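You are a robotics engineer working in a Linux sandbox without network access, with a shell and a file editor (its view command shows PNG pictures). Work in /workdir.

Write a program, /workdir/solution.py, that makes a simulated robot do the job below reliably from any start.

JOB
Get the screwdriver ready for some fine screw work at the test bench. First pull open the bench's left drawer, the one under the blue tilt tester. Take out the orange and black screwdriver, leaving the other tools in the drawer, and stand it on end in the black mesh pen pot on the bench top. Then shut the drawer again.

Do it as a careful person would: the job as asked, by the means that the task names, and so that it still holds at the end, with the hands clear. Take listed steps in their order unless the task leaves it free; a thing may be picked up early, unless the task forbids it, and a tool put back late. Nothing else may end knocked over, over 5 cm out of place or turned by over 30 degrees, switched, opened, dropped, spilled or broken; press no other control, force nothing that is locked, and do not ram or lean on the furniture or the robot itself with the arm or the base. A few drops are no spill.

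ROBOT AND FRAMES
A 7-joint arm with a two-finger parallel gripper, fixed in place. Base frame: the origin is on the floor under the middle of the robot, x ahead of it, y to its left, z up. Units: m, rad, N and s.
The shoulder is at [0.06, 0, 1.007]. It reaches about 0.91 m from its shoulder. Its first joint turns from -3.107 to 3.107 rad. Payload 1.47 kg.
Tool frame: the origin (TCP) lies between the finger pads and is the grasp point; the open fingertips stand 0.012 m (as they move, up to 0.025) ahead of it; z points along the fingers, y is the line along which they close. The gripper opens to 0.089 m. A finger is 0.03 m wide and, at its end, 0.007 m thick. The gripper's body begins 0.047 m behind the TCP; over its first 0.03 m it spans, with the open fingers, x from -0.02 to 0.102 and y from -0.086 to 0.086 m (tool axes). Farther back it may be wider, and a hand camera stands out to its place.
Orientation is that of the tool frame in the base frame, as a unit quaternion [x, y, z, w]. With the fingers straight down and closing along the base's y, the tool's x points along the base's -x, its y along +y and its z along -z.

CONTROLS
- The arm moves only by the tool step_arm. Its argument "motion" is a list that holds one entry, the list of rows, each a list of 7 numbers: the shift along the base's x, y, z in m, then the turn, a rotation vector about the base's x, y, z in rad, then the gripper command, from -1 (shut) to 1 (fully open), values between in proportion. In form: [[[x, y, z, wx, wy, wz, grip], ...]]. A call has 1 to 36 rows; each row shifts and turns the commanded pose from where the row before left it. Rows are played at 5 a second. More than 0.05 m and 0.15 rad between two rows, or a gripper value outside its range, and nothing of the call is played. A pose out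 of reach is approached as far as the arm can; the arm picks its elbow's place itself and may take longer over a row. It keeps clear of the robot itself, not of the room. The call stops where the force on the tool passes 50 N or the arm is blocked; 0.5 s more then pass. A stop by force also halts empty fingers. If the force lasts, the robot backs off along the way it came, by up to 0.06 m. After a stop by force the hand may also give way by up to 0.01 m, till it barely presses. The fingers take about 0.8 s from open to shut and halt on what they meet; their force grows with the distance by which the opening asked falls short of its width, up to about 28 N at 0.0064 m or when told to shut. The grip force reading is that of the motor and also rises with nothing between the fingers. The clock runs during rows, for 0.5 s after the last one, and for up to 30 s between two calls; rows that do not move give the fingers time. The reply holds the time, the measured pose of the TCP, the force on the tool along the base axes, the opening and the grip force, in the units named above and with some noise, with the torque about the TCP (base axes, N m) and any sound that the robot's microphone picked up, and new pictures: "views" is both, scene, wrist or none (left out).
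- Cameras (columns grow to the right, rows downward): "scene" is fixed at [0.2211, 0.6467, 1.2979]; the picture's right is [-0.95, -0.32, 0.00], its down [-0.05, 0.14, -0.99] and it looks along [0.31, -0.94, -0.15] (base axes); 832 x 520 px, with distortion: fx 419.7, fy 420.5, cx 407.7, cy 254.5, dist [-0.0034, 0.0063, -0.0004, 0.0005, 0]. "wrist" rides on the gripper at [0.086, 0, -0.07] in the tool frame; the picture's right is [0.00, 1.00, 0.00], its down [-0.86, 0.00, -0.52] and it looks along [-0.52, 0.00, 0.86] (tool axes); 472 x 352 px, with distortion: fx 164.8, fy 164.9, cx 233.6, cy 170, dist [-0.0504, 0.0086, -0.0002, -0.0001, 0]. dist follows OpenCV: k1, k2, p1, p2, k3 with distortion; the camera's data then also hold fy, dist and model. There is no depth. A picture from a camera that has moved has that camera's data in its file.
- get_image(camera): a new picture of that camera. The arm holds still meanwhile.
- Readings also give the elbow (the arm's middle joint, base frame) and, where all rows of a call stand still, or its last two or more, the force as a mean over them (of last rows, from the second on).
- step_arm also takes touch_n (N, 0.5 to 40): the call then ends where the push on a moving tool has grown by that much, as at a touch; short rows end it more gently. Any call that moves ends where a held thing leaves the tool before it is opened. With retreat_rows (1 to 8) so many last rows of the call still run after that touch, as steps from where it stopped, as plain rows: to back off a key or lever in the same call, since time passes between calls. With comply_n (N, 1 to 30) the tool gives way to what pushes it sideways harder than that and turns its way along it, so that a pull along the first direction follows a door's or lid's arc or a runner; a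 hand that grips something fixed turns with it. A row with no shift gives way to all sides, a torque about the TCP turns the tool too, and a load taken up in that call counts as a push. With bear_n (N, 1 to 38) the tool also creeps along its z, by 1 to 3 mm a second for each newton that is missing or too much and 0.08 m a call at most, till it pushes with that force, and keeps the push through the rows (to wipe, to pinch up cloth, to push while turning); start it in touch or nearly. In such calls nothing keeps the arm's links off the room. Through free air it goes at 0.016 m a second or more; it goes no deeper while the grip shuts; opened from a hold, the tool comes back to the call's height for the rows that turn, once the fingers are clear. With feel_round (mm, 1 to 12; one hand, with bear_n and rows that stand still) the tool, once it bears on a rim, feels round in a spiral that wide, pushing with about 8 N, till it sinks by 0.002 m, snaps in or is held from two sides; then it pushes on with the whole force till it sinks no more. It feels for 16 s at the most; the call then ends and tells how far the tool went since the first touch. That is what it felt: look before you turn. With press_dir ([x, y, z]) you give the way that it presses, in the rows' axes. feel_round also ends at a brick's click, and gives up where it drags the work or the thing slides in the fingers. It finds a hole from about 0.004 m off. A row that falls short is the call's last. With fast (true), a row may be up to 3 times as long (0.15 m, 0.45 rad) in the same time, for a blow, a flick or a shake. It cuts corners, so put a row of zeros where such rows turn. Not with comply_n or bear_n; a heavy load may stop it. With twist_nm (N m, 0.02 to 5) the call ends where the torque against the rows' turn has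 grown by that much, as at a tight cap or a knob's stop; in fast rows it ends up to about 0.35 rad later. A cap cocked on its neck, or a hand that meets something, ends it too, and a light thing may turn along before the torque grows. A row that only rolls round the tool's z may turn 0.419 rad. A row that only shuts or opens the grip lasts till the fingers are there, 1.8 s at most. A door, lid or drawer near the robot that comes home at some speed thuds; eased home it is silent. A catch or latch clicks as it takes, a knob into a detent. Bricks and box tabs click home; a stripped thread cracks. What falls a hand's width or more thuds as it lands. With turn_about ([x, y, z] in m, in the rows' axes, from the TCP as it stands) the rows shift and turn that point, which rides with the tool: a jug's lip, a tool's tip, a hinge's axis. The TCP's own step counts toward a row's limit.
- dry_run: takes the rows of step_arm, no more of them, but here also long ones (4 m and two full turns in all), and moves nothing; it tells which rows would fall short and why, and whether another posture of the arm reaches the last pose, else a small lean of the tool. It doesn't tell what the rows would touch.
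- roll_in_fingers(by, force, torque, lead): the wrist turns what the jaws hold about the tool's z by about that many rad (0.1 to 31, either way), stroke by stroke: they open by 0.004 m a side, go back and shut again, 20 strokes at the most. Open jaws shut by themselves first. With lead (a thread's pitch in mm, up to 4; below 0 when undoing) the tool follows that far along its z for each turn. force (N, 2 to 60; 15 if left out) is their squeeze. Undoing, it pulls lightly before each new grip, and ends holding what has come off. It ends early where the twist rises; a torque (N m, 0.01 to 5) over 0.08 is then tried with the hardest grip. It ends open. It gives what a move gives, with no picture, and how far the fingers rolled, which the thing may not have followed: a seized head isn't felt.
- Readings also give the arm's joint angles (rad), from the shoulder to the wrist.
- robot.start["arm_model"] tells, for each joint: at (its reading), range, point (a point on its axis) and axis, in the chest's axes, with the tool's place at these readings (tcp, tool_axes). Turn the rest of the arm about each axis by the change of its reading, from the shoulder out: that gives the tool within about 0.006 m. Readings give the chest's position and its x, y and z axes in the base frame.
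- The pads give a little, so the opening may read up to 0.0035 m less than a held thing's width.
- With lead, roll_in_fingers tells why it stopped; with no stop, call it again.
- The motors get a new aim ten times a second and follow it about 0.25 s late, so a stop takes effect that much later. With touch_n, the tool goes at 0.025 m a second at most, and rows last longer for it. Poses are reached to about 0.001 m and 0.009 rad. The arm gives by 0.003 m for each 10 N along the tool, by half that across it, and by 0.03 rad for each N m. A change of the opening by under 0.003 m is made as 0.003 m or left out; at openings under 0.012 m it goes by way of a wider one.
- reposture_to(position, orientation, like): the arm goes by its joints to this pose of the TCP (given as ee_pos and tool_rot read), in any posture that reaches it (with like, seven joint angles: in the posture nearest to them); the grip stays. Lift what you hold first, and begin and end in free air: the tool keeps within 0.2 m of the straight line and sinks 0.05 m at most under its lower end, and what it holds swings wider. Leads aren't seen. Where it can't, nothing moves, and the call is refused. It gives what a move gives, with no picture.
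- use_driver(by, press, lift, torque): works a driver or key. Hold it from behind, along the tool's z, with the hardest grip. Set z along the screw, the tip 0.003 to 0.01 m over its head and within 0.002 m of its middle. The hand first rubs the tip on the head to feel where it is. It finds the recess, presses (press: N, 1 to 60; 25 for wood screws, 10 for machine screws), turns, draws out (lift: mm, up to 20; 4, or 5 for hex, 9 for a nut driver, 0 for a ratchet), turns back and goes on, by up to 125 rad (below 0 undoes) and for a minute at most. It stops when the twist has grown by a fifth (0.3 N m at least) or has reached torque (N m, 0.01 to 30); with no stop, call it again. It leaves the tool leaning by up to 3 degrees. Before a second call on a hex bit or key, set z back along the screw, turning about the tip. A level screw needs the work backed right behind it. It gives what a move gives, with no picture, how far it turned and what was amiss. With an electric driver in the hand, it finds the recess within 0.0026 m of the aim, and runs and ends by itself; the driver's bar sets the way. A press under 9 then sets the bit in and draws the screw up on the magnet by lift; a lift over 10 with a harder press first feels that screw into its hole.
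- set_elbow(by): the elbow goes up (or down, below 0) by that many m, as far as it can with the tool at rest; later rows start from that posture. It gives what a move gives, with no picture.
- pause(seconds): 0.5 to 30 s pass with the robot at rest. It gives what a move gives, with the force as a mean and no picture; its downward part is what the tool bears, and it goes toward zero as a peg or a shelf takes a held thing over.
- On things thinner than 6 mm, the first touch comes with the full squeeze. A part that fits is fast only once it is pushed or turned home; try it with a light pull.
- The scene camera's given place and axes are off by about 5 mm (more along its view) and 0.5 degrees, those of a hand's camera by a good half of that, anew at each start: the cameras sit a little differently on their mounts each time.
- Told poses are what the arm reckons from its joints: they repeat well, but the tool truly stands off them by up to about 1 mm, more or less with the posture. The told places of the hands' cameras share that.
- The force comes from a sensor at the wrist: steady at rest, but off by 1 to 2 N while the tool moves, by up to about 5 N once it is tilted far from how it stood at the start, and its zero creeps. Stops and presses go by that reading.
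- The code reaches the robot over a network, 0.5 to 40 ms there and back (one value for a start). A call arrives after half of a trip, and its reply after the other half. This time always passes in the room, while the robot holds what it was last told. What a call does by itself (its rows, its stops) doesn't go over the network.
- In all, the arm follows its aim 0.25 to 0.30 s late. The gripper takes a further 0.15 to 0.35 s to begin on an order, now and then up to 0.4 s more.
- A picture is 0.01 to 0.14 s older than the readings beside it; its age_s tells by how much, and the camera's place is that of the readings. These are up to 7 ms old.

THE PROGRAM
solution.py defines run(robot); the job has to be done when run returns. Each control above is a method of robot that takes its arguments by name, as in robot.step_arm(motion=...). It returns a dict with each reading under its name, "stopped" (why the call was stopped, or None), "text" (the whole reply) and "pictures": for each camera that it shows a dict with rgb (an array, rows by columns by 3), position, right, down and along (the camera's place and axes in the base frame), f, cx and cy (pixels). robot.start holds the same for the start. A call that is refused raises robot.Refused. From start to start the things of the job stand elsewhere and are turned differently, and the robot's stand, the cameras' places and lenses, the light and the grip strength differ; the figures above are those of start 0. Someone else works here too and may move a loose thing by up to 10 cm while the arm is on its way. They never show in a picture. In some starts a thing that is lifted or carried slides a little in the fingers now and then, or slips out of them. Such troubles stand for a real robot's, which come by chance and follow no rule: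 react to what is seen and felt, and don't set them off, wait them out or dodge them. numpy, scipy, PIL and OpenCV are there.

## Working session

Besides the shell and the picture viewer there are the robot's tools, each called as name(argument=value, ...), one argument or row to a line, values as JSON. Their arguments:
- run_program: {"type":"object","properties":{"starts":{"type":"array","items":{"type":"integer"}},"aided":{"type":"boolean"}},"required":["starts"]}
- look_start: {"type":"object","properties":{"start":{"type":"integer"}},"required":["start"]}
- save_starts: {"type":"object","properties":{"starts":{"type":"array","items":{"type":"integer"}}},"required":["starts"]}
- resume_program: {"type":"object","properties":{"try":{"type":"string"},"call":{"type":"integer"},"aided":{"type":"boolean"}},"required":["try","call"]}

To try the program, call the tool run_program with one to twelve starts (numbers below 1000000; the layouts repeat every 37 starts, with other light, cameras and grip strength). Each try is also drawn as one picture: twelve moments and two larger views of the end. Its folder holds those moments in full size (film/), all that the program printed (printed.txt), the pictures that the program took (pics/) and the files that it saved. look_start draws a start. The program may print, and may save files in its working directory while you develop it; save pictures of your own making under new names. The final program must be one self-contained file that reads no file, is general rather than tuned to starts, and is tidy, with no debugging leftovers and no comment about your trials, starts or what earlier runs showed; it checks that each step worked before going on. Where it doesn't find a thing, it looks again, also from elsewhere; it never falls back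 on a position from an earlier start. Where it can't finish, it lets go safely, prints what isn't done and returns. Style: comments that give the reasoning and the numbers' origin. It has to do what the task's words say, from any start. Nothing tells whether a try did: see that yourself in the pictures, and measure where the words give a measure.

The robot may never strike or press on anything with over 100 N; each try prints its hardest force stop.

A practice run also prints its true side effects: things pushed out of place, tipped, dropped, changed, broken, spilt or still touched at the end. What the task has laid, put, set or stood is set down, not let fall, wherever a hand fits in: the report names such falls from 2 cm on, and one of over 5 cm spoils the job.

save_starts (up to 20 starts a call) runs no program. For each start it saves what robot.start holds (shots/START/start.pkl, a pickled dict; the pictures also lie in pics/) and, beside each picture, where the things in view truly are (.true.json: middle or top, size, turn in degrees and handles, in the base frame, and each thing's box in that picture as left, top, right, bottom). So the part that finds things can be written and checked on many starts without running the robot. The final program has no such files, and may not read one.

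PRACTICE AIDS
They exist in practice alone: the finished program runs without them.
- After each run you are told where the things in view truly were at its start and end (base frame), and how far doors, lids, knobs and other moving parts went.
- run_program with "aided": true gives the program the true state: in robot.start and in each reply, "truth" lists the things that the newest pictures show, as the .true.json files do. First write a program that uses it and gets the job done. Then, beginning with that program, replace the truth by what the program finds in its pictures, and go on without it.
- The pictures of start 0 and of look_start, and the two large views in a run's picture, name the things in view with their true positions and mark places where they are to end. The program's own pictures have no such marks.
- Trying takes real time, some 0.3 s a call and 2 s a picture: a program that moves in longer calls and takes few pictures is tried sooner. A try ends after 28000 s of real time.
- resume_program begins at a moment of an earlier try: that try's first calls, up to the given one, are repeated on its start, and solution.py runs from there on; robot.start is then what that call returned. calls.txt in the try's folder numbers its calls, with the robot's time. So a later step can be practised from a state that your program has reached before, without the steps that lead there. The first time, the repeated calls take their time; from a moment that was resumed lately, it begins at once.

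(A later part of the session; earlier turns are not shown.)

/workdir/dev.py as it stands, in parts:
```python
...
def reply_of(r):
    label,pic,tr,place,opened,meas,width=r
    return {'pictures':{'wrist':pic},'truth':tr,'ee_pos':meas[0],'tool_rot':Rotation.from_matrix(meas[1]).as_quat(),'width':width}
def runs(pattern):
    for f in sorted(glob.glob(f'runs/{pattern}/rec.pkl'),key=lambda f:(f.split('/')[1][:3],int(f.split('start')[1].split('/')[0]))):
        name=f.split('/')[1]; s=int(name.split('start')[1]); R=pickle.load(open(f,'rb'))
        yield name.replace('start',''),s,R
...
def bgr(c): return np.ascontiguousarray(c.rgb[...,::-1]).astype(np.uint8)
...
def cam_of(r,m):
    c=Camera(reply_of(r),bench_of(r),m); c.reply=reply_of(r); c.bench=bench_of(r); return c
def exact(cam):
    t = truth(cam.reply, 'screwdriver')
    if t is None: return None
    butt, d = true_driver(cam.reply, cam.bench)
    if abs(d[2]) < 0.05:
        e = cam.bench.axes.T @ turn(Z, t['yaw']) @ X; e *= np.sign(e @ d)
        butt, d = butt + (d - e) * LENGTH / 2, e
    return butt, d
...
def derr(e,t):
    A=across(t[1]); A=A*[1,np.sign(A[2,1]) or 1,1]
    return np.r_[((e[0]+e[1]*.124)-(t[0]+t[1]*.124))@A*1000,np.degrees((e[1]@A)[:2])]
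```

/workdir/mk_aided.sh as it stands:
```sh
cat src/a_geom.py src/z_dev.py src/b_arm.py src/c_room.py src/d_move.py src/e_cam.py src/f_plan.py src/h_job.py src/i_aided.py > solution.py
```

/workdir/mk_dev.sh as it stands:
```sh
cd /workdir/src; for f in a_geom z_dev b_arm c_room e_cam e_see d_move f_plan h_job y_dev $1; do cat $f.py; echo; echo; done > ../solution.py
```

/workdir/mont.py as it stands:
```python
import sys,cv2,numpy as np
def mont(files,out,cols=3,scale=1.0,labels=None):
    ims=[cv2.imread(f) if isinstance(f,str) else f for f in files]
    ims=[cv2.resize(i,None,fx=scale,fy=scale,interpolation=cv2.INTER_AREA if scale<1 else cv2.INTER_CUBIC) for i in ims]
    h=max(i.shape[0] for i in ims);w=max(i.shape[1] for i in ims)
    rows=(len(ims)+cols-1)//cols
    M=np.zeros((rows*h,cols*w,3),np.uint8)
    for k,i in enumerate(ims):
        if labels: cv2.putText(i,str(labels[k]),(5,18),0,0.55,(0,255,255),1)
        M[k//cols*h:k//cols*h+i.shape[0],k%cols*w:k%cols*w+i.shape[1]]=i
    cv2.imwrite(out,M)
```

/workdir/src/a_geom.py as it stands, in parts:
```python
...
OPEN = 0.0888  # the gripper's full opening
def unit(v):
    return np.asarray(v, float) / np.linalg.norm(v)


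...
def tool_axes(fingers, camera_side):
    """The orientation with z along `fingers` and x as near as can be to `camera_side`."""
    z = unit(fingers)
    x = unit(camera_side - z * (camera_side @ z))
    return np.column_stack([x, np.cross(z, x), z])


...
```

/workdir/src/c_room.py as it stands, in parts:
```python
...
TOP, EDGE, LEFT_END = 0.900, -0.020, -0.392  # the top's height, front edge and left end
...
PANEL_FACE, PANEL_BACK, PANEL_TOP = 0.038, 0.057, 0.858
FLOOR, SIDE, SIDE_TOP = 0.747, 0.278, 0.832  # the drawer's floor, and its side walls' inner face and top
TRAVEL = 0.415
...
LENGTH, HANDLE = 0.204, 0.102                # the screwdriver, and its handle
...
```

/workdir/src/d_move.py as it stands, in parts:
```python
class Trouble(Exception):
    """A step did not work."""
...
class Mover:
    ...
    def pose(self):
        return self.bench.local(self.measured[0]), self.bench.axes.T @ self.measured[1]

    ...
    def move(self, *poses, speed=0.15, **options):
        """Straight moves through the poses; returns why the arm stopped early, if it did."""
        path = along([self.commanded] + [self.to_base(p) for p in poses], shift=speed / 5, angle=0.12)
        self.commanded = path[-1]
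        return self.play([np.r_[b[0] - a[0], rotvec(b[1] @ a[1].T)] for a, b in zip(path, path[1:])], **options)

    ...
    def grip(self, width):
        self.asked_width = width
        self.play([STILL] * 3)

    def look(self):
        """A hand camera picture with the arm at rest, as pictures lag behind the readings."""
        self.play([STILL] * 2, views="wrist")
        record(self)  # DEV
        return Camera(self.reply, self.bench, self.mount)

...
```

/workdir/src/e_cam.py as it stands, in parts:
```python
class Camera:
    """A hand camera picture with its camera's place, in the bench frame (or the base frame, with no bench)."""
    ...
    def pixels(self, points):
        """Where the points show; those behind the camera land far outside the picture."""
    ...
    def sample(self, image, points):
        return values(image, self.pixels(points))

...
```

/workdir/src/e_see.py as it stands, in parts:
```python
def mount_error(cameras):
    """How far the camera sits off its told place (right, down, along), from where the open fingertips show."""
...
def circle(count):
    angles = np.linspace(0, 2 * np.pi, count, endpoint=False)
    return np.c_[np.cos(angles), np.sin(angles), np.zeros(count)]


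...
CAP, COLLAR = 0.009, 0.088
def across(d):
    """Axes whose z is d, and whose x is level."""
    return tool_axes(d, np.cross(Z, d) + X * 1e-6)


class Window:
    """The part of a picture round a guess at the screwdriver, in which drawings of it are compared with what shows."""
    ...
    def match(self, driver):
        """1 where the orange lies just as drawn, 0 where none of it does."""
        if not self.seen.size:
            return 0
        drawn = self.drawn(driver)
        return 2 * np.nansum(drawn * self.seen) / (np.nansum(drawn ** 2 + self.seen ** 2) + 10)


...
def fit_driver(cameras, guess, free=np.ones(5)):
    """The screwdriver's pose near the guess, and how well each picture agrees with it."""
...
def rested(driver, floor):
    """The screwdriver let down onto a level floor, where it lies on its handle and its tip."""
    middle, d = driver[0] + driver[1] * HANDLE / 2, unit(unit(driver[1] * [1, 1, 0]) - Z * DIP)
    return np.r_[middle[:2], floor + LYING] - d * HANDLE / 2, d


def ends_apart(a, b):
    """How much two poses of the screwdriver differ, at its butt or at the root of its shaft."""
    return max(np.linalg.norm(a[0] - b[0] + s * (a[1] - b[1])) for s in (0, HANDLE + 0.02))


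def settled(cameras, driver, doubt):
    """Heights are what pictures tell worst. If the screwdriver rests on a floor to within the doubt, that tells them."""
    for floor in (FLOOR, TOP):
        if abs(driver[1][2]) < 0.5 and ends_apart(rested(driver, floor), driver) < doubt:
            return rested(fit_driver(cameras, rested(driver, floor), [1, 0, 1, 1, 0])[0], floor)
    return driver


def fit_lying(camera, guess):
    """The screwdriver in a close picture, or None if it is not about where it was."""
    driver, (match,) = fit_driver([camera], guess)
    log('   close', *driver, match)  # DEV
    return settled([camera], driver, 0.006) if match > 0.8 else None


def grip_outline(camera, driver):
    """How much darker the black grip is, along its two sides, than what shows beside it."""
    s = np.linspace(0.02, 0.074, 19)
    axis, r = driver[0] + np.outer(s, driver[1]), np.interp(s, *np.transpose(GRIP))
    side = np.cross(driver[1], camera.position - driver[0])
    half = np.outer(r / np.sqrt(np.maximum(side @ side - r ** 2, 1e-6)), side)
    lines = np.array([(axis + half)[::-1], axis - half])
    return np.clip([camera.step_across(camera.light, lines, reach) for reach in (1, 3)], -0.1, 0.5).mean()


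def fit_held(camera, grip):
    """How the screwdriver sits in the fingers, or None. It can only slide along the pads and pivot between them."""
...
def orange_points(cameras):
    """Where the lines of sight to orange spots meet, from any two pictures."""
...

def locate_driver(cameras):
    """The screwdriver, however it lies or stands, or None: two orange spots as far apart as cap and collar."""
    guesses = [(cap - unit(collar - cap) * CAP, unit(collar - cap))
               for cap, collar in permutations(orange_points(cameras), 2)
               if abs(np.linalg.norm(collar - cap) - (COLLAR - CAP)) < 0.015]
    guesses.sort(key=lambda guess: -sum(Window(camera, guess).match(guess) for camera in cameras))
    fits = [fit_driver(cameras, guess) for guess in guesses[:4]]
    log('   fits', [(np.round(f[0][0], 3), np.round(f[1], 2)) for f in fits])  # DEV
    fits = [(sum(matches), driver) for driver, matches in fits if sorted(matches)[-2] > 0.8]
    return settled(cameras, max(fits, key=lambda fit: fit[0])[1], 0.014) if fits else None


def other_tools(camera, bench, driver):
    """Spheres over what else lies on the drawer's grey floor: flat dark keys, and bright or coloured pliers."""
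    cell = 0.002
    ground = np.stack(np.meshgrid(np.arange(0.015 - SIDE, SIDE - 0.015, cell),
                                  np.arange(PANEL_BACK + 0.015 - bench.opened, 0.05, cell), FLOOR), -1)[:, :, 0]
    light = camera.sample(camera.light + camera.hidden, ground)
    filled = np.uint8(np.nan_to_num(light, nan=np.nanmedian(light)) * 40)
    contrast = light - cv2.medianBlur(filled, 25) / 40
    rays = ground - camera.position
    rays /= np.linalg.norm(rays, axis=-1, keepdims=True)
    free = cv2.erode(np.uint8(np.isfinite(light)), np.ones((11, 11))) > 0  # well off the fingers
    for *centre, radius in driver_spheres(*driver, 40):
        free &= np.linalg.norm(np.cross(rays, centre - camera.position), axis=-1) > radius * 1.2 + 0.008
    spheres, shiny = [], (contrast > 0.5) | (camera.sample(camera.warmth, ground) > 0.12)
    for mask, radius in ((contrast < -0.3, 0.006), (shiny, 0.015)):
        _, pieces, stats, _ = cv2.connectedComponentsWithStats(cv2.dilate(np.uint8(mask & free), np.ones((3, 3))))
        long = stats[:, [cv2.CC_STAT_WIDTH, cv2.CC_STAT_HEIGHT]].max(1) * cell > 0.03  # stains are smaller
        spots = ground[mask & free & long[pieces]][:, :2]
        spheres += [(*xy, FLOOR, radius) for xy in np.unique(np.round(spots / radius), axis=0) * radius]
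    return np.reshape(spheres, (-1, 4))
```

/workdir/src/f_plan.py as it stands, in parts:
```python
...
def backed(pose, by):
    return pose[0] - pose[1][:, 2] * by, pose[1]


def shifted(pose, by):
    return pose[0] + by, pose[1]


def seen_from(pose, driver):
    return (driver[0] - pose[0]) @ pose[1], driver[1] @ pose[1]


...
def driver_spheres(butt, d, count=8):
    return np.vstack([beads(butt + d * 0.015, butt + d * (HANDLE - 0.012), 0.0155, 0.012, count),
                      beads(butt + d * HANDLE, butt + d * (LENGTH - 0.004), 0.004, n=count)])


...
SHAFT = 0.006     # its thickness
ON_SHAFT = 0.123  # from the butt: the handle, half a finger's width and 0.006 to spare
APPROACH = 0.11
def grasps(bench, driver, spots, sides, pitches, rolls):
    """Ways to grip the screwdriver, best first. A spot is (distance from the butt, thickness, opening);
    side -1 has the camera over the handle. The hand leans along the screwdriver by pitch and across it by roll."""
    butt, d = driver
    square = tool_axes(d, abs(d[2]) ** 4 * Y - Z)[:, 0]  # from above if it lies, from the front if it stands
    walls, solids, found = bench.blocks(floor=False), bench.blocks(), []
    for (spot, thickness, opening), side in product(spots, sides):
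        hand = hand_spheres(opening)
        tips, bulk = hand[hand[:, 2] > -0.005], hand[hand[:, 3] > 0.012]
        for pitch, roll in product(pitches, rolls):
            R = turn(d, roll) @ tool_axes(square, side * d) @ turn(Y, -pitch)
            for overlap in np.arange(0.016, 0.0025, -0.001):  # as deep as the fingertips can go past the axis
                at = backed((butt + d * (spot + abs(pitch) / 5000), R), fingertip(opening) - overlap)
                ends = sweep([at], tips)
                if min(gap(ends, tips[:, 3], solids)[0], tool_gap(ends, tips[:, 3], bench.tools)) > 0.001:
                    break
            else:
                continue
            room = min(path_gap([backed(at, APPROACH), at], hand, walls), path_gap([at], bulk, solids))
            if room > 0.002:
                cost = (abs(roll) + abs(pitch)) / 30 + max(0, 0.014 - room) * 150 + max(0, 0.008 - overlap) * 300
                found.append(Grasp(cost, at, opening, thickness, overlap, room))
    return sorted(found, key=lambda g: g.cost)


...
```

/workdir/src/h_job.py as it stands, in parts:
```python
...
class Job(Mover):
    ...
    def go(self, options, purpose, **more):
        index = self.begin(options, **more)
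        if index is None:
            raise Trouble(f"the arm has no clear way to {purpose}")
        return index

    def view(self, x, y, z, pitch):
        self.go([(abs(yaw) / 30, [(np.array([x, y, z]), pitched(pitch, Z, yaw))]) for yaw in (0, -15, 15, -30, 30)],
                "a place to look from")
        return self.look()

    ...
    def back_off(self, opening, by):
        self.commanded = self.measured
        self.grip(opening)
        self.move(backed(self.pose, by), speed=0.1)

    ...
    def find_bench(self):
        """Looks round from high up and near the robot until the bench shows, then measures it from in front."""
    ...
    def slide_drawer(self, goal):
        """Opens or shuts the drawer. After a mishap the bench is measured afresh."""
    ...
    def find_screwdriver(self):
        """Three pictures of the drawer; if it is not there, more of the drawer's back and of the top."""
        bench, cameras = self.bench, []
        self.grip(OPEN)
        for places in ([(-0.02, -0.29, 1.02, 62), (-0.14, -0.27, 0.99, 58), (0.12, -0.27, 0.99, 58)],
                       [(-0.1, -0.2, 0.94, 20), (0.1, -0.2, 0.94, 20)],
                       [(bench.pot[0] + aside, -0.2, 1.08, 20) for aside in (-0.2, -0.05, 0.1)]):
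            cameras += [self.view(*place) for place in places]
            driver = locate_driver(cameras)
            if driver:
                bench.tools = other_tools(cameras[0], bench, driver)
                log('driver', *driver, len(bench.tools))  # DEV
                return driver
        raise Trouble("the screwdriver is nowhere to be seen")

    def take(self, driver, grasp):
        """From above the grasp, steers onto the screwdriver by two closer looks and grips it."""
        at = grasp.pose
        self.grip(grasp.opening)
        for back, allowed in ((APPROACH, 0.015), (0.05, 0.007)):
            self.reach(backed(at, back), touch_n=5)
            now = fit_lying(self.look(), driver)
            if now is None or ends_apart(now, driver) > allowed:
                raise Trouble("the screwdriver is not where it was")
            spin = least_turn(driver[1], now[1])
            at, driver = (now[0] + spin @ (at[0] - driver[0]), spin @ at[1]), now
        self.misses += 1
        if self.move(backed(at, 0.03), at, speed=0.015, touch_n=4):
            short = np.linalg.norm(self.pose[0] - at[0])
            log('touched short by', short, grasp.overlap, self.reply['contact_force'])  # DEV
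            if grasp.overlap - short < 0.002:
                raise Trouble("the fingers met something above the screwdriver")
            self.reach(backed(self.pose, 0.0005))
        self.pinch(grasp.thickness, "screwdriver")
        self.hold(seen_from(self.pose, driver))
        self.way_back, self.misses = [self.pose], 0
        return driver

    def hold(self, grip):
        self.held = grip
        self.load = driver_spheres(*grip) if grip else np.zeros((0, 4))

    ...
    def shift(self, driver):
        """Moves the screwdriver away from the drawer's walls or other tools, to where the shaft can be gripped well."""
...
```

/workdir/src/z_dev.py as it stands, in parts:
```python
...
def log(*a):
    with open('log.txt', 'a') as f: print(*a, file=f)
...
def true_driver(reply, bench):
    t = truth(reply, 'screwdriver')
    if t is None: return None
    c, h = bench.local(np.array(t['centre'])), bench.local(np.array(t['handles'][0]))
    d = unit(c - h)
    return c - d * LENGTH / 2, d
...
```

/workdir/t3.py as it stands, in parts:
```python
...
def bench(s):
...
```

```bash
cd /workdir; cat > src/x_lift.py <<'EOF'
def stand_screwdriver(self):
    b = self.bench; b.tools = np.zeros((0, 4))
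    for k in range(18):
        try:
            self.grip(OPEN); self.view(-0.02, -0.29, 1.02, 62)
            drv = rested(true_driver(self.reply, b), FLOOR)
            spot = [(ON_SHAFT, SHAFT, 0.02), (0.06, 0.031, 0.042)][k % 2]
            G = grasps(b, drv, [spot], (-1,) if k % 2 == 0 else (-1, 1), (0,), (0,))[:2]
            if not G: self.shift(drv); continue
            self.grip(0.02)
            g = G[self.go([(g.cost, [backed(g.pose, APPROACH), g.pose, shifted(g.pose, Z * .16)]) for g in G], 'x')]
            self.take(drv, g); at = self.pose
            self.look(); a = seen_from(self.pose, true_driver(self.reply, b))
            st = self.move(shifted(at, Z * 0.02), shifted(at, Z * 0.15))
            if self.width < 0.002: log('EXP', k, spot[0], 'LOST', self.pose[0][2] - at[0][2], st and st[:17]); raise Trouble('x')
            mid = drv[0] + drv[1] * 0.1; off = np.array([-0.1 - mid[0], -0.22 - mid[1], 0])
            st = self.move(shifted(at, Z * 0.15 + off))
            if self.width < 0.002: log('EXP', k, spot[0], 'LOST2', st and st[:17]); raise Trouble('x')
            self.look(); c = seen_from(self.pose, true_driver(self.reply, b))
            log('EXP', k, spot[0], 'ok', (c[0] + c[1] * spot[0] - a[0] - a[1] * spot[0]) * 1000, np.degrees(c[1][2] - a[1][2]).round(1))
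            self.move(shifted(at, off + Z * 0.03)); self.move(shifted(at, off), touch_n=3)
            if self.width < 0.002: log('EXP   lost on the way down')
        except Trouble as t:
            log('!!!', t)
        self.hold(None); self.back_off(0.044, 0.08)
    raise SystemExit
def run(robot):
    job = Job(robot); job.find_bench(); job.slide_drawer(TRAVEL)
    try: stand_screwdriver(job)
    except SystemExit: pass
EOF
sh mk_dev.sh x_lift
```

```text
(no output)
```

run_program(
  starts=[34,32],
  aided=true,
)

```text
start 34: the program crashed; ended at 81 s after 41 calls; force stops 0; side effects: none; picture: runs/018_start34/film.png
truly, at the start (base frame, m): left test bench drawer middle [0.235, -0.849, 0.778], slid to 0.0 (shut 0.0, open 0.415); pen pot middle [0.08, -0.685, 0.949], turned -90.0 degrees
truly, at the end (base frame, m): left test bench drawer middle [0.235, -0.711, 0.778], slid to 0.1385 (shut 0.0, open 0.415); cross screwdriver middle [0.383, -0.654, 0.762], turned 175.0 degrees; pen pot middle [0.08, -0.685, 0.949], turned -90.0 degrees; return key middle [0.415, -0.756, 0.943], slid to -0.0 (shut 0.0, open 0.005); thin hex key middle [0.251, -0.741, 0.749], turned -88.0 degrees; start key middle [0.475, -0.756, 0.943], slid to -0.0 (shut 0.0, open 0.005); thick hex key middle [0.366, -0.756, 0.749], turned -92.0 degrees; pliers middle [0.055, -0.757, 0.755], turned -84.0 degrees; tilt plate middle [0.333, -0.87, 0.978], turned to -0.0 degrees (shut 0.0, open 45.0); tilt tester power switch middle [0.535, -0.756, 0.945], turned to -7.0 degrees (shut -7.0, open 7.0); zero key middle [-0.095, -0.756, 0.948], slid to -0.0 (shut 0.0, open 0.005)
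truly, parts that move: left test bench drawer slides from 0 (shut) to 415 (open) mm: 0 at the start, 0 to 138.5 on the way, 138.5 at the end; return key slides from 0 (shut) to 5 (open) mm: -0 at the start, -0 to -0 on the way, -0 at the end; start key slides from 0 (shut) to 5 (open) mm: -0 at the start, -0 to -0 on the way, -0 at the end; tilt tester power switch turns from -7 (shut) to 7 (open) degrees: -7 at the start, -7 to -7 on the way, -7 at the end; tilt plate turns from 0 (shut) to 45 (open) degrees: -0 at the start, -0 to -0 on the way, -0 at the end; gauge power switch turns from -7 (shut) to 7 (open) degrees: -7 at the start, -7 to -7 on the way, -7 at the end; zero key slides from 0 (shut) to 5 (open) mm: -0 at the start, -0 to -0 on the way, -0 at the end; gauge pad slides from 0 (shut) to 20 (open) mm: -0 at the start, -0 to -0 on the way, -0 at the end
Traceback (most recent call last):
  File "solution.py", line 1352, in run
    job = Job(robot); job.find_bench(); job.slide_drawer(TRAVEL)
                                        ~~~~~~~~~~~~~~~~^^^^^^^^
  File "solution.py", line 1087, in slide_drawer
    self.slide_by_panel(goal or BY_HANDLE)
    ~~~~~~~~~~~~~~~~~~~^^^^^^^^^^^^^^^^^^^
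  File "solution.py", line 1066, in slide_by_panel
    before, at, end, _ = options[self.go(options, "the drawer's front", blocks=blocks)][1]
                                 ~~~~~~~^^^^^^^^^^^^^^^^^^^^^^^^^^^^^^^^^^^^^^^^^^^^^^
  File "solution.py", line 972, in go
    raise Trouble(f"the arm has no clear way to {purpose}")
<run_path>.Trouble: the arm has no clear way to the drawer's front

start 32: the program crashed; ended at 74 s after 36 calls; force stops 0; side effects: none; picture: runs/018_start32/film.png
truly, at the start (base frame, m): left test bench drawer middle [0.185, -0.899, 0.778], slid to 0.0 (shut 0.0, open 0.415); pen pot middle [0.03, -0.735, 0.949], turned -90.0 degrees
truly, at the end (base frame, m): left test bench drawer middle [0.185, -0.76, 0.778], slid to 0.1389 (shut 0.0, open 0.415); cross screwdriver middle [0.352, -0.735, 0.762], turned -127.0 degrees; pen pot middle [0.03, -0.735, 0.949], turned -90.0 degrees; thin hex key middle [0.128, -0.759, 0.749], turned -88.0 degrees; thick hex key middle [0.243, -0.774, 0.749], turned -92.0 degrees; return key middle [0.365, -0.806, 0.943], slid to -0.0 (shut 0.0, open 0.005); start key middle [0.425, -0.806, 0.943], slid to -0.0 (shut 0.0, open 0.005); pliers middle [0.005, -0.807, 0.755], turned -84.0 degrees; tilt plate middle [0.283, -0.92, 0.978], turned to -0.0 degrees (shut 0.0, open 45.0); tilt tester power switch middle [0.485, -0.806, 0.945], turned to -7.0 degrees (shut -7.0, open 7.0); zero key middle [-0.145, -0.806, 0.948], slid to -0.0 (shut 0.0, open 0.005)
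truly, parts that move: left test bench drawer slides from 0 (shut) to 415 (open) mm: 0 at the start, 0 to 138.9 on the way, 138.9 at the end; return key slides from 0 (shut) to 5 (open) mm: -0 at the start, -0 to -0 on the way, -0 at the end; start key slides from 0 (shut) to 5 (open) mm: -0 at the start, -0 to -0 on the way, -0 at the end; tilt tester power switch turns from -7 (shut) to 7 (open) degrees: -7 at the start, -7 to -7 on the way, -7 at the end; tilt plate turns from 0 (shut) to 45 (open) degrees: -0 at the start, -0 to -0 on the way, -0 at the end; gauge power switch turns from -7 (shut) to 7 (open) degrees: -7 at the start, -7 to -7 on the way, -7 at the end; zero key slides from 0 (shut) to 5 (open) mm: -0 at the start, -0 to -0 on the way, -0 at the end; gauge pad slides from 0 (shut) to 20 (open) mm: -0 at the start, -0 to -0 on the way, -0 at the end
Traceback (most recent call last):
  File "solution.py", line 1352, in run
    job = Job(robot); job.find_bench(); job.slide_drawer(TRAVEL)
                                        ~~~~~~~~~~~~~~~~^^^^^^^^
  File "solution.py", line 1087, in slide_drawer
    self.slide_by_panel(goal or BY_HANDLE)
    ~~~~~~~~~~~~~~~~~~~^^^^^^^^^^^^^^^^^^^
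  File "solution.py", line 1066, in slide_by_panel
    before, at, end, _ = options[self.go(options, "the drawer's front", blocks=blocks)][1]
                                 ~~~~~~~^^^^^^^^^^^^^^^^^^^^^^^^^^^^^^^^^^^^^^^^^^^^^^
  File "solution.py", line 972, in go
    raise Trouble(f"the arm has no clear way to {purpose}")
<run_path>.Trouble: the arm has no clear way to the drawer's front
```

```bash
cd /workdir; for d in runs/018*; do echo $d; grep -h 'EXP\|!!! [^x]' $d/log.txt | cut -c1-100; done
```

```text
runs/018_start32
!!! the arm has no clear way to the drawer's front
!!! the arm has no clear way to the drawer's front
!!! the arm has no clear way to the drawer's front
runs/018_start34
!!! the arm has no clear way to the drawer's front
!!! the arm has no clear way to the drawer's front
!!! the arm has no clear way to the drawer's front
```

```bash
cd /workdir; sed -i 's/job.find_bench(); job.slide/job.find_bench(); job.find_pot(); job.slide/' src/x_lift.py; sh mk_dev.sh x_lift
```

```text
(no output)
```

run_program(
  starts=[34,32],
  aided=true,
)

```text
start 34: the program ran to its end; ended at 688 s after 413 calls; force stops 0; side effects: hex key was pushed out of place; picture: runs/019_start34/film.png
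truly, at the start (base frame, m): left test bench drawer middle [0.235, -0.849, 0.778], slid to 0.0 (shut 0.0, open 0.415); pen pot middle [0.08, -0.685, 0.949], turned -90.0 degrees
truly, at the end (base frame, m): left test bench drawer middle [0.235, -0.434, 0.778], slid to 0.4147 (shut 0.0, open 0.415); cross screwdriver middle [0.336, -0.446, 0.759], turned 175.0 degrees; pen pot middle [0.08, -0.685, 0.949], turned -90.0 degrees; thick hex key middle [0.309, -0.494, 0.749], turned -59.0 degrees; thin hex key middle [0.249, -0.462, 0.749], turned -89.0 degrees; return key middle [0.415, -0.756, 0.943], slid to -0.0 (shut 0.0, open 0.005); start key middle [0.475, -0.756, 0.943], slid to -0.0 (shut 0.0, open 0.005); pliers middle [0.055, -0.481, 0.755], turned -84.0 degrees; tilt tester power switch middle [0.535, -0.756, 0.945], turned to -7.0 degrees (shut -7.0, open 7.0); tilt plate middle [0.333, -0.87, 0.978], turned to -0.0 degrees (shut 0.0, open 45.0)
truly, parts that move: left test bench drawer slides from 0 (shut) to 415 (open) mm: 0 at the start, 0 to 415 on the way, 414.7 at the end; return key slides from 0 (shut) to 5 (open) mm: -0 at the start, -0 to -0 on the way, -0 at the end; start key slides from 0 (shut) to 5 (open) mm: -0 at the start, -0 to -0 on the way, -0 at the end; tilt tester power switch turns from -7 (shut) to 7 (open) degrees: -7 at the start, -7 to -7 on the way, -7 at the end; tilt plate turns from 0 (shut) to 45 (open) degrees: -0 at the start, -0 to -0 on the way, -0 at the end; gauge power switch turns from -7 (shut) to 7 (open) degrees: -7 at the start, -7 to -7 on the way, -7 at the end; zero key slides from 0 (shut) to 5 (open) mm: -0 at the start, -0 to -0 on the way, -0 at the end; gauge pad slides from 0 (shut) to 20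 (open) mm: -0 at the start, -0 to -0 on the way, -0 at the end

start 32: the program ran to its end; ended at 685 s after 412 calls; force stops 0; side effects: none; picture: runs/019_start32/film.png
truly, at the start (base frame, m): left test bench drawer middle [0.185, -0.899, 0.778], slid to 0.0 (shut 0.0, open 0.415); pen pot middle [0.03, -0.735, 0.949], turned -90.0 degrees
truly, at the end (base frame, m): left test bench drawer middle [0.185, -0.484, 0.778], slid to 0.4149 (shut 0.0, open 0.415); cross screwdriver middle [0.294, -0.497, 0.763], turned -137.0 degrees; pen pot middle [0.03, -0.735, 0.949], turned -90.0 degrees; thick hex key middle [0.242, -0.501, 0.749], turned -98.0 degrees; thin hex key middle [0.128, -0.483, 0.749], turned -88.0 degrees; return key middle [0.365, -0.806, 0.943], slid to -0.0 (shut 0.0, open 0.005); start key middle [0.425, -0.806, 0.943], slid to -0.0 (shut 0.0, open 0.005); pliers middle [0.005, -0.531, 0.755], turned -84.0 degrees; tilt plate middle [0.283, -0.92, 0.978], turned to -0.0 degrees (shut 0.0, open 45.0)
truly, parts that move: left test bench drawer slides from 0 (shut) to 415 (open) mm: 0 at the start, 0 to 415 on the way, 414.9 at the end; return key slides from 0 (shut) to 5 (open) mm: -0 at the start, -0 to -0 on the way, -0 at the end; start key slides from 0 (shut) to 5 (open) mm: -0 at the start, -0 to -0 on the way, -0 at the end; tilt tester power switch turns from -7 (shut) to 7 (open) degrees: -7 at the start, -7 to -7 on the way, -7 at the end; tilt plate turns from 0 (shut) to 45 (open) degrees: -0 at the start, -0 to -0 on the way, -0 at the end; gauge power switch turns from -7 (shut) to 7 (open) degrees: -7 at the start, -7 to -7 on the way, -7 at the end; zero key slides from 0 (shut) to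 5 (open) mm: -0 at the start, -0 to -0 on the way, -0 at the end; gauge pad slides from 0 (shut) to 20 (open) mm: -0 at the start, -0 to -0 on the way, -0 at the end
```

```bash
cd /workdir; for d in runs/019*; do echo $d; grep -h 'EXP\|!!! [^x]' $d/log.txt | cut -c1-70; done
```

```text
runs/019_start32
EXP 0 0.123 ok [-0.852 -0.824  1.393] -1.0
EXP 1 0.06 ok [-0.123  0.102  0.345] -1.1
EXP 2 0.123 ok [-0.629  0.081  0.536] -2.0
EXP 3 0.06 ok [ 1.091 -0.675  0.076] -1.0
EXP 4 0.123 ok [ 0.59  -0.895  1.455] -0.9
EXP 5 0.06 ok [-0.181 -0.113  0.312] -0.0
EXP 6 0.123 ok [-0.224 -0.35   0.784] 0.1
EXP 7 0.06 ok [0.32  0.248 0.19 ] -0.1
EXP 8 0.123 ok [-1.129 -0.058  1.114] 1.0
EXP 9 0.06 LOST 0.1018 stopped in row 5:
EXP 10 0.123 LOST 0.11019999999999996 stopped in row 5:
EXP 11 0.06 ok [ 0.513 -0.034  0.112] -1.0
EXP 12 0.123 LOST 0.1503 stopped in row 6:
EXP 13 0.06 ok [-0.252  0.7    0.917] -0.1
EXP 14 0.123 LOST 0.1513 stopped in row 6:
EXP 15 0.06 ok [ 0.427 -0.265  0.121] -1.0
EXP 16 0.123 ok [0.11  0.166 0.596] 0.3
EXP 17 0.06 LOST 0.10699999999999998 stopped in row 5:
runs/019_start34
EXP 0 0.123 ok [-0.23   0.205 -0.985] -1.0
!!! the screwdriver is not where it was
EXP 2 0.123 ok [0.591 0.031 0.505] 1.0
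!!! the screwdriver is not where it was
EXP 4 0.123 ok [ 0.273 -0.254  0.111] -0.2
EXP 5 0.06 ok [ 0.909 -0.823  0.861] 0.2
EXP 6 0.123 ok [-0.744  0.369  0.755] 0.1
EXP 7 0.06 ok [-0.264  0.038  0.036] 1.0
EXP 8 0.123 ok [0.344 0.114 1.295] 1.1
EXP 9 0.06 ok [0.17  0.333 0.311] -0.1
EXP 10 0.123 LOST 0.12819999999999998 stopped in row 6:
EXP 11 0.06 ok [-0.137  0.104  0.291] -0.1
EXP 12 0.123 ok [ 0.217 -0.268  1.09 ] 1.0
EXP 13 0.06 LOST 0.14069999999999994 stopped in row 6:
EXP 14 0.123 ok [-0.169 -0.969 -0.314] 0.1
EXP 15 0.06 ok [-0.109 -0.019 -0.115] 3.0
EXP 16 0.123 ok [-0.469  0.107 -0.025] 0.1
EXP 17 0.06 ok [-0.49  -0.092 -0.226] -0.0
```

```bash
cd /workdir; python - <<'EOF'
def sub(f,a,b):
    s=open(f).read(); assert s.count(a)==1,(f,a,s.count(a)); open(f,'w').write(s.replace(a,b))
sub('src/e_see.py','''    """Axes whose z is d, and whose x is level."""
    return tool_axes(d, np.cross(Z, d) + X * 1e-6)
''','''    """Axes whose z is d, and whose y is the way a hand comes at it: from above, or from the front if it stands."""
    return tool_axes(d, np.cross(d[2] ** 4 * Y - Z, d))
''')
sub('src/f_plan.py','''    square = tool_axes(d, abs(d[2]) ** 4 * Y - Z)[:, 0]  # from above if it lies, from the front if it stands
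''','')
sub('src/f_plan.py','tool_axes(square, side * d)','tool_axes(across(d)[:, 1], side * d)')
s=open('src/e_see.py').read()
a=s.index("def settled("); b=s.index("def grip_outline")
s=s[:a]+'''SIDEWAYS = [1, 0, 1, 1, 0]  # the ways in which a lying screwdriver can move


def settled(cameras, driver):
    """Heights are what pictures tell worst. If the screwdriver about rests on a floor, the floor tells them."""
    for floor in (FLOOR, TOP):
        if abs(driver[1][2]) < 0.5 and ends_apart(rested(driver, floor), driver) < 0.008:
            return rested(fit_driver(cameras, rested(driver, floor), SIDEWAYS)[0], floor)
    return driver


def fit_close(camera, guess):
    """The screwdriver in a close picture, or None if it is not about where it was."""
    driver, (match,) = fit_driver([camera], guess, SIDEWAYS)
    log('   close', *driver, match)  # DEV
    return driver if match > 0.75 else None


'''+s[b:]
a=s.index("def locate_driver(")
s=s[:a]+'''def locate_driver(cameras):
    """The screwdriver, however it lies or stands, or None: two orange spots as far apart as cap and collar."""
    guesses = [(cap - unit(collar - cap) * CAP, unit(collar - cap))
               for cap, collar in permutations(orange_points(cameras), 2)
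               if abs(np.linalg.norm(collar - cap) - (COLLAR - CAP)) < 0.015]
    guesses = [(butt, d) for butt, d in guesses if min(butt[2], butt[2] + d[2] * LENGTH) > FLOOR - 0.04]
    guesses.sort(key=lambda guess: -sum(Window(camera, guess).match(guess) for camera in cameras))
    fits = [fit_driver(cameras, guess) for guess in guesses[:4]]
    log('   fits', [(np.round(f[0][0], 3), np.round(f[1], 2)) for f in fits])  # DEV
    fits = [(sum(matches), driver) for driver, matches in fits if sorted(matches)[-2] > 0.8]
    return settled(cameras, max(fits, key=lambda fit: fit[0])[1]) if fits else None


def other_tools(cameras, bench, driver):
    """Spheres over what else lies on the drawer's grey floor: flat dark keys, and bright or coloured pliers."""
    cell = 0.002
    ground = np.stack(np.meshgrid(np.arange(0.015 - SIDE, SIDE - 0.015, cell),
                                  np.arange(PANEL_BACK + 0.015 - bench.opened, 0.05, cell), FLOOR), -1)[:, :, 0]
    dark, shiny = [], []
    for camera in cameras:
        light = camera.sample(camera.light + camera.hidden, ground)
        filled = np.uint8(np.nan_to_num(light, nan=np.nanmedian(light)) * 40)
        contrast = light - cv2.medianBlur(filled, 25) / 40
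        thin = cv2.morphologyEx(filled, cv2.MORPH_BLACKHAT, np.ones((7, 7))) / 40  # shadows are wider than keys
        rays = ground - camera.position
        rays /= np.linalg.norm(rays, axis=-1, keepdims=True)
        free = cv2.erode(np.uint8(np.isfinite(light)), np.ones((11, 11))) > 0  # well off the fingers
        for *centre, radius in driver_spheres(*driver, 40):
            free &= np.linalg.norm(np.cross(rays, centre - camera.position), axis=-1) > radius * 1.2 + 0.004
        dark.append(free & (thin > 0.15) & (contrast < -0.12))
        shiny.append(free & ((contrast > 0.5) | (camera.sample(camera.warmth, ground) > 0.12)))
    spheres = []
    for masks, radius in ((dark, 0.006), (shiny, 0.015)):
        # A thing on the floor falls on the same cells in all pictures; shadows' edges and grain do not.
        mask = np.any(masks, 0) & (np.sum([cv2.dilate(np.uint8(m), np.ones((3, 3))) for m in masks], 0) > 1)
        _, pieces, stats, _ = cv2.connectedComponentsWithStats(cv2.dilate(np.uint8(mask), np.ones((3, 3))))
        long = stats[:, [cv2.CC_STAT_WIDTH, cv2.CC_STAT_HEIGHT]].max(1) * cell > 0.026  # stains are smaller
        spots = np.unique(np.round(ground[mask & long[pieces]][:, :2] / radius), axis=0) * radius
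        spheres += [(*xy, FLOOR, radius) for xy in spots]
    return np.reshape(spheres, (-1, 4))
'''
open('src/e_see.py','w').write(s)
sub('src/h_job.py','fit_lying(self.look(), driver)','fit_close(self.look(), driver)')
sub('src/h_job.py','other_tools(cameras[0], bench, driver)','other_tools(cameras[:3], bench, driver)')
EOF
cat >> dev.py <<'EOF'
def mount2(R): return mount_error([Camera(reply_of(r)) for r in R[1:3]])
def rounds(R):
    out=[];prev=None
    for i,r in enumerate(R):
        if r[0]=='find_screwdriver':
            if prev!=r[0] or len(out[-1])==3 and False: out.append([])
            out[-1].append(i)
        prev=r[0]
    return out
EOF
cat > t26.py <<'EOF'
from dev import *
L=[];N=[]
for pat in('017_start34','017_start1','017_start36','017_start33'):
  for name,s,R in runs(pat):
    m=mount2(R)
    for k,I in enumerate(rounds(R)):
        if (s,k) not in [(34,0),(34,3),(34,4),(34,5),(34,6),(34,11),(1,2),(1,3),(1,4),(36,0),(36,8),(33,1)]: continue
        C=[cam_of(R[i],m) for i in I[:3]]; d=locate_driver(C); t=exact(C[0])
        print(name,k,*d,derr(d,t))
        c=C[0]; T=other_tools(C,c.bench,d); im=cv2.resize(bgr(c)[10:230,80:400],None,fx=1.2,fy=1.2)
        for p,q in zip((c.pixels(T[:,:3])-[80,10])*1.2,T[:,3]): cv2.circle(im,tuple(p.astype(int)),1,(0,0,255) if q<.01 else (255,0,0),-1)
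        L.append(im);N.append(name+' %d %d'%(k,len(T)))
mont(L,'v/m.png',4,1,N)
EOF
python t26.py
```

```text
017_34 0 [-0.247 -0.278  0.764] [ 0.994 -0.09  -0.056] [-0.821 -5.082 -0.874  0.454 -3.204]
017_34 3 [-0.101 -0.237  0.764] [ 0.993 -0.107 -0.056] [-0.913 -5.082 -0.583  0.435 -3.204]
017_34 4 [ 0.013 -0.233  0.764] [ 0.948  0.315 -0.056] [ -2.897 -13.303  -1.737  -1.572  -9.243]
017_34 5 [-0.067 -0.257  0.764] [ 0.945  0.322 -0.056] [-2.875 -5.082 -0.114 -0.511 -3.204]
017_34 6 [ 0.042 -0.178  0.764] [ 0.915  0.4   -0.056] [ 0.162 -0.884  0.387  0.934 -0.136]
017_34 11 [ 0.092 -0.155  0.77 ] [ 0.899  0.438 -0.023] [-0.231 -6.254  1.018  0.297 -1.344]
017_1 2 [ 0.02  -0.176  0.764] [-0.618  0.784 -0.056] [-3.209 -5.082  1.957 -1.39  -3.204]
017_1 3 [ 0.01  -0.182  0.764] [-0.57   0.82  -0.056] [-0.92  -5.082  2.001  0.021 -3.204]
017_1 4 [ 0.049 -0.201  0.764] [-0.508  0.86  -0.056] [-2.438 -6.082  2.019 -0.72  -3.204]
017_36 0 [-0.016 -0.097  0.764] [-0.997  0.046 -0.056] [ 3.632 -5.082 -0.211  0.063 -3.204]
017_36 8 [ 0.052 -0.184  0.764] [-0.285  0.957 -0.056] [ 8.061 -1.766  2.932  4.473 -0.183]
017_33 1 [ 0.152 -0.063  0.747] [ 0.007 -0.015  1.   ] [-0.566  6.397  0.285  0.432  3.235]
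```

View /workdir/v/m.png

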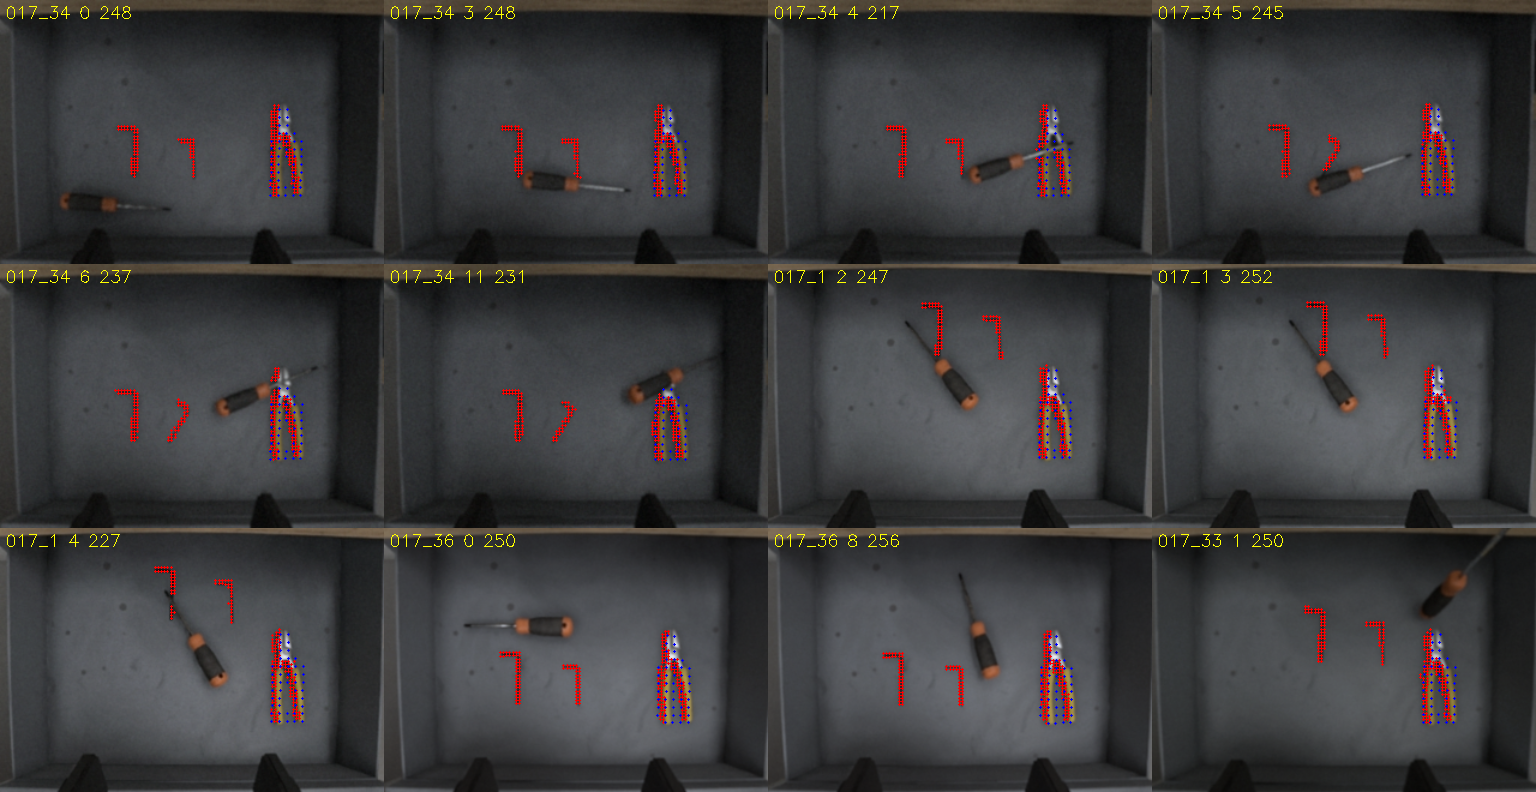

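```bash
cd /workdir; cat > t27.py <<'EOF'
from dev import *
import dev
LG=[]; dev.log=lambda *a:LG.append(a)
L=[];N=[];H=[]
for name,s,R in runs('01[67]_*'):
    m=mount2(R)
    for i,r in enumerate(R):
        if r[0].startswith('look_in_hand') and r[6]>0.004:
            c=cam_of(r,m); t=seen_from(c.tool,true_driver(c.reply,c.bench))
            g=(np.array([.123,0,.017]),-X) if t[1][2]<0.03 else (np.array([.123,0,.002]),unit([-.993,0,.122]))
            e=fit_held(c,g); H.append([*LG[-1][1],LG[-1][2]])
            if e is None or abs(LG[-1][1][3])>4 or abs(LG[-1][1][0])>5:
                print(name,i,LG[-1],t); im=bgr(c); o=c.orange
                L+= [im,np.dstack([np.isnan(o)*120,np.nan_to_num(o)*255,np.nan_to_num(o)*255]).astype(np.uint8)]; N+=[name,'']
print(len(H),np.mean(H,0),np.std(H,0),np.min(H,0),np.max(H,0))
if L: mont(L[:6],'v/m.png',2,.8,N)
EOF
python t27.py
```

```text
31 [ 0.071  1.293 -0.075  0.319  0.956] [0.782 1.275 0.826 0.988 0.018] [-1.294 -1.413 -1.518 -2.514  0.91 ] [2.487 3.013 3.523 2.768 0.979]
```

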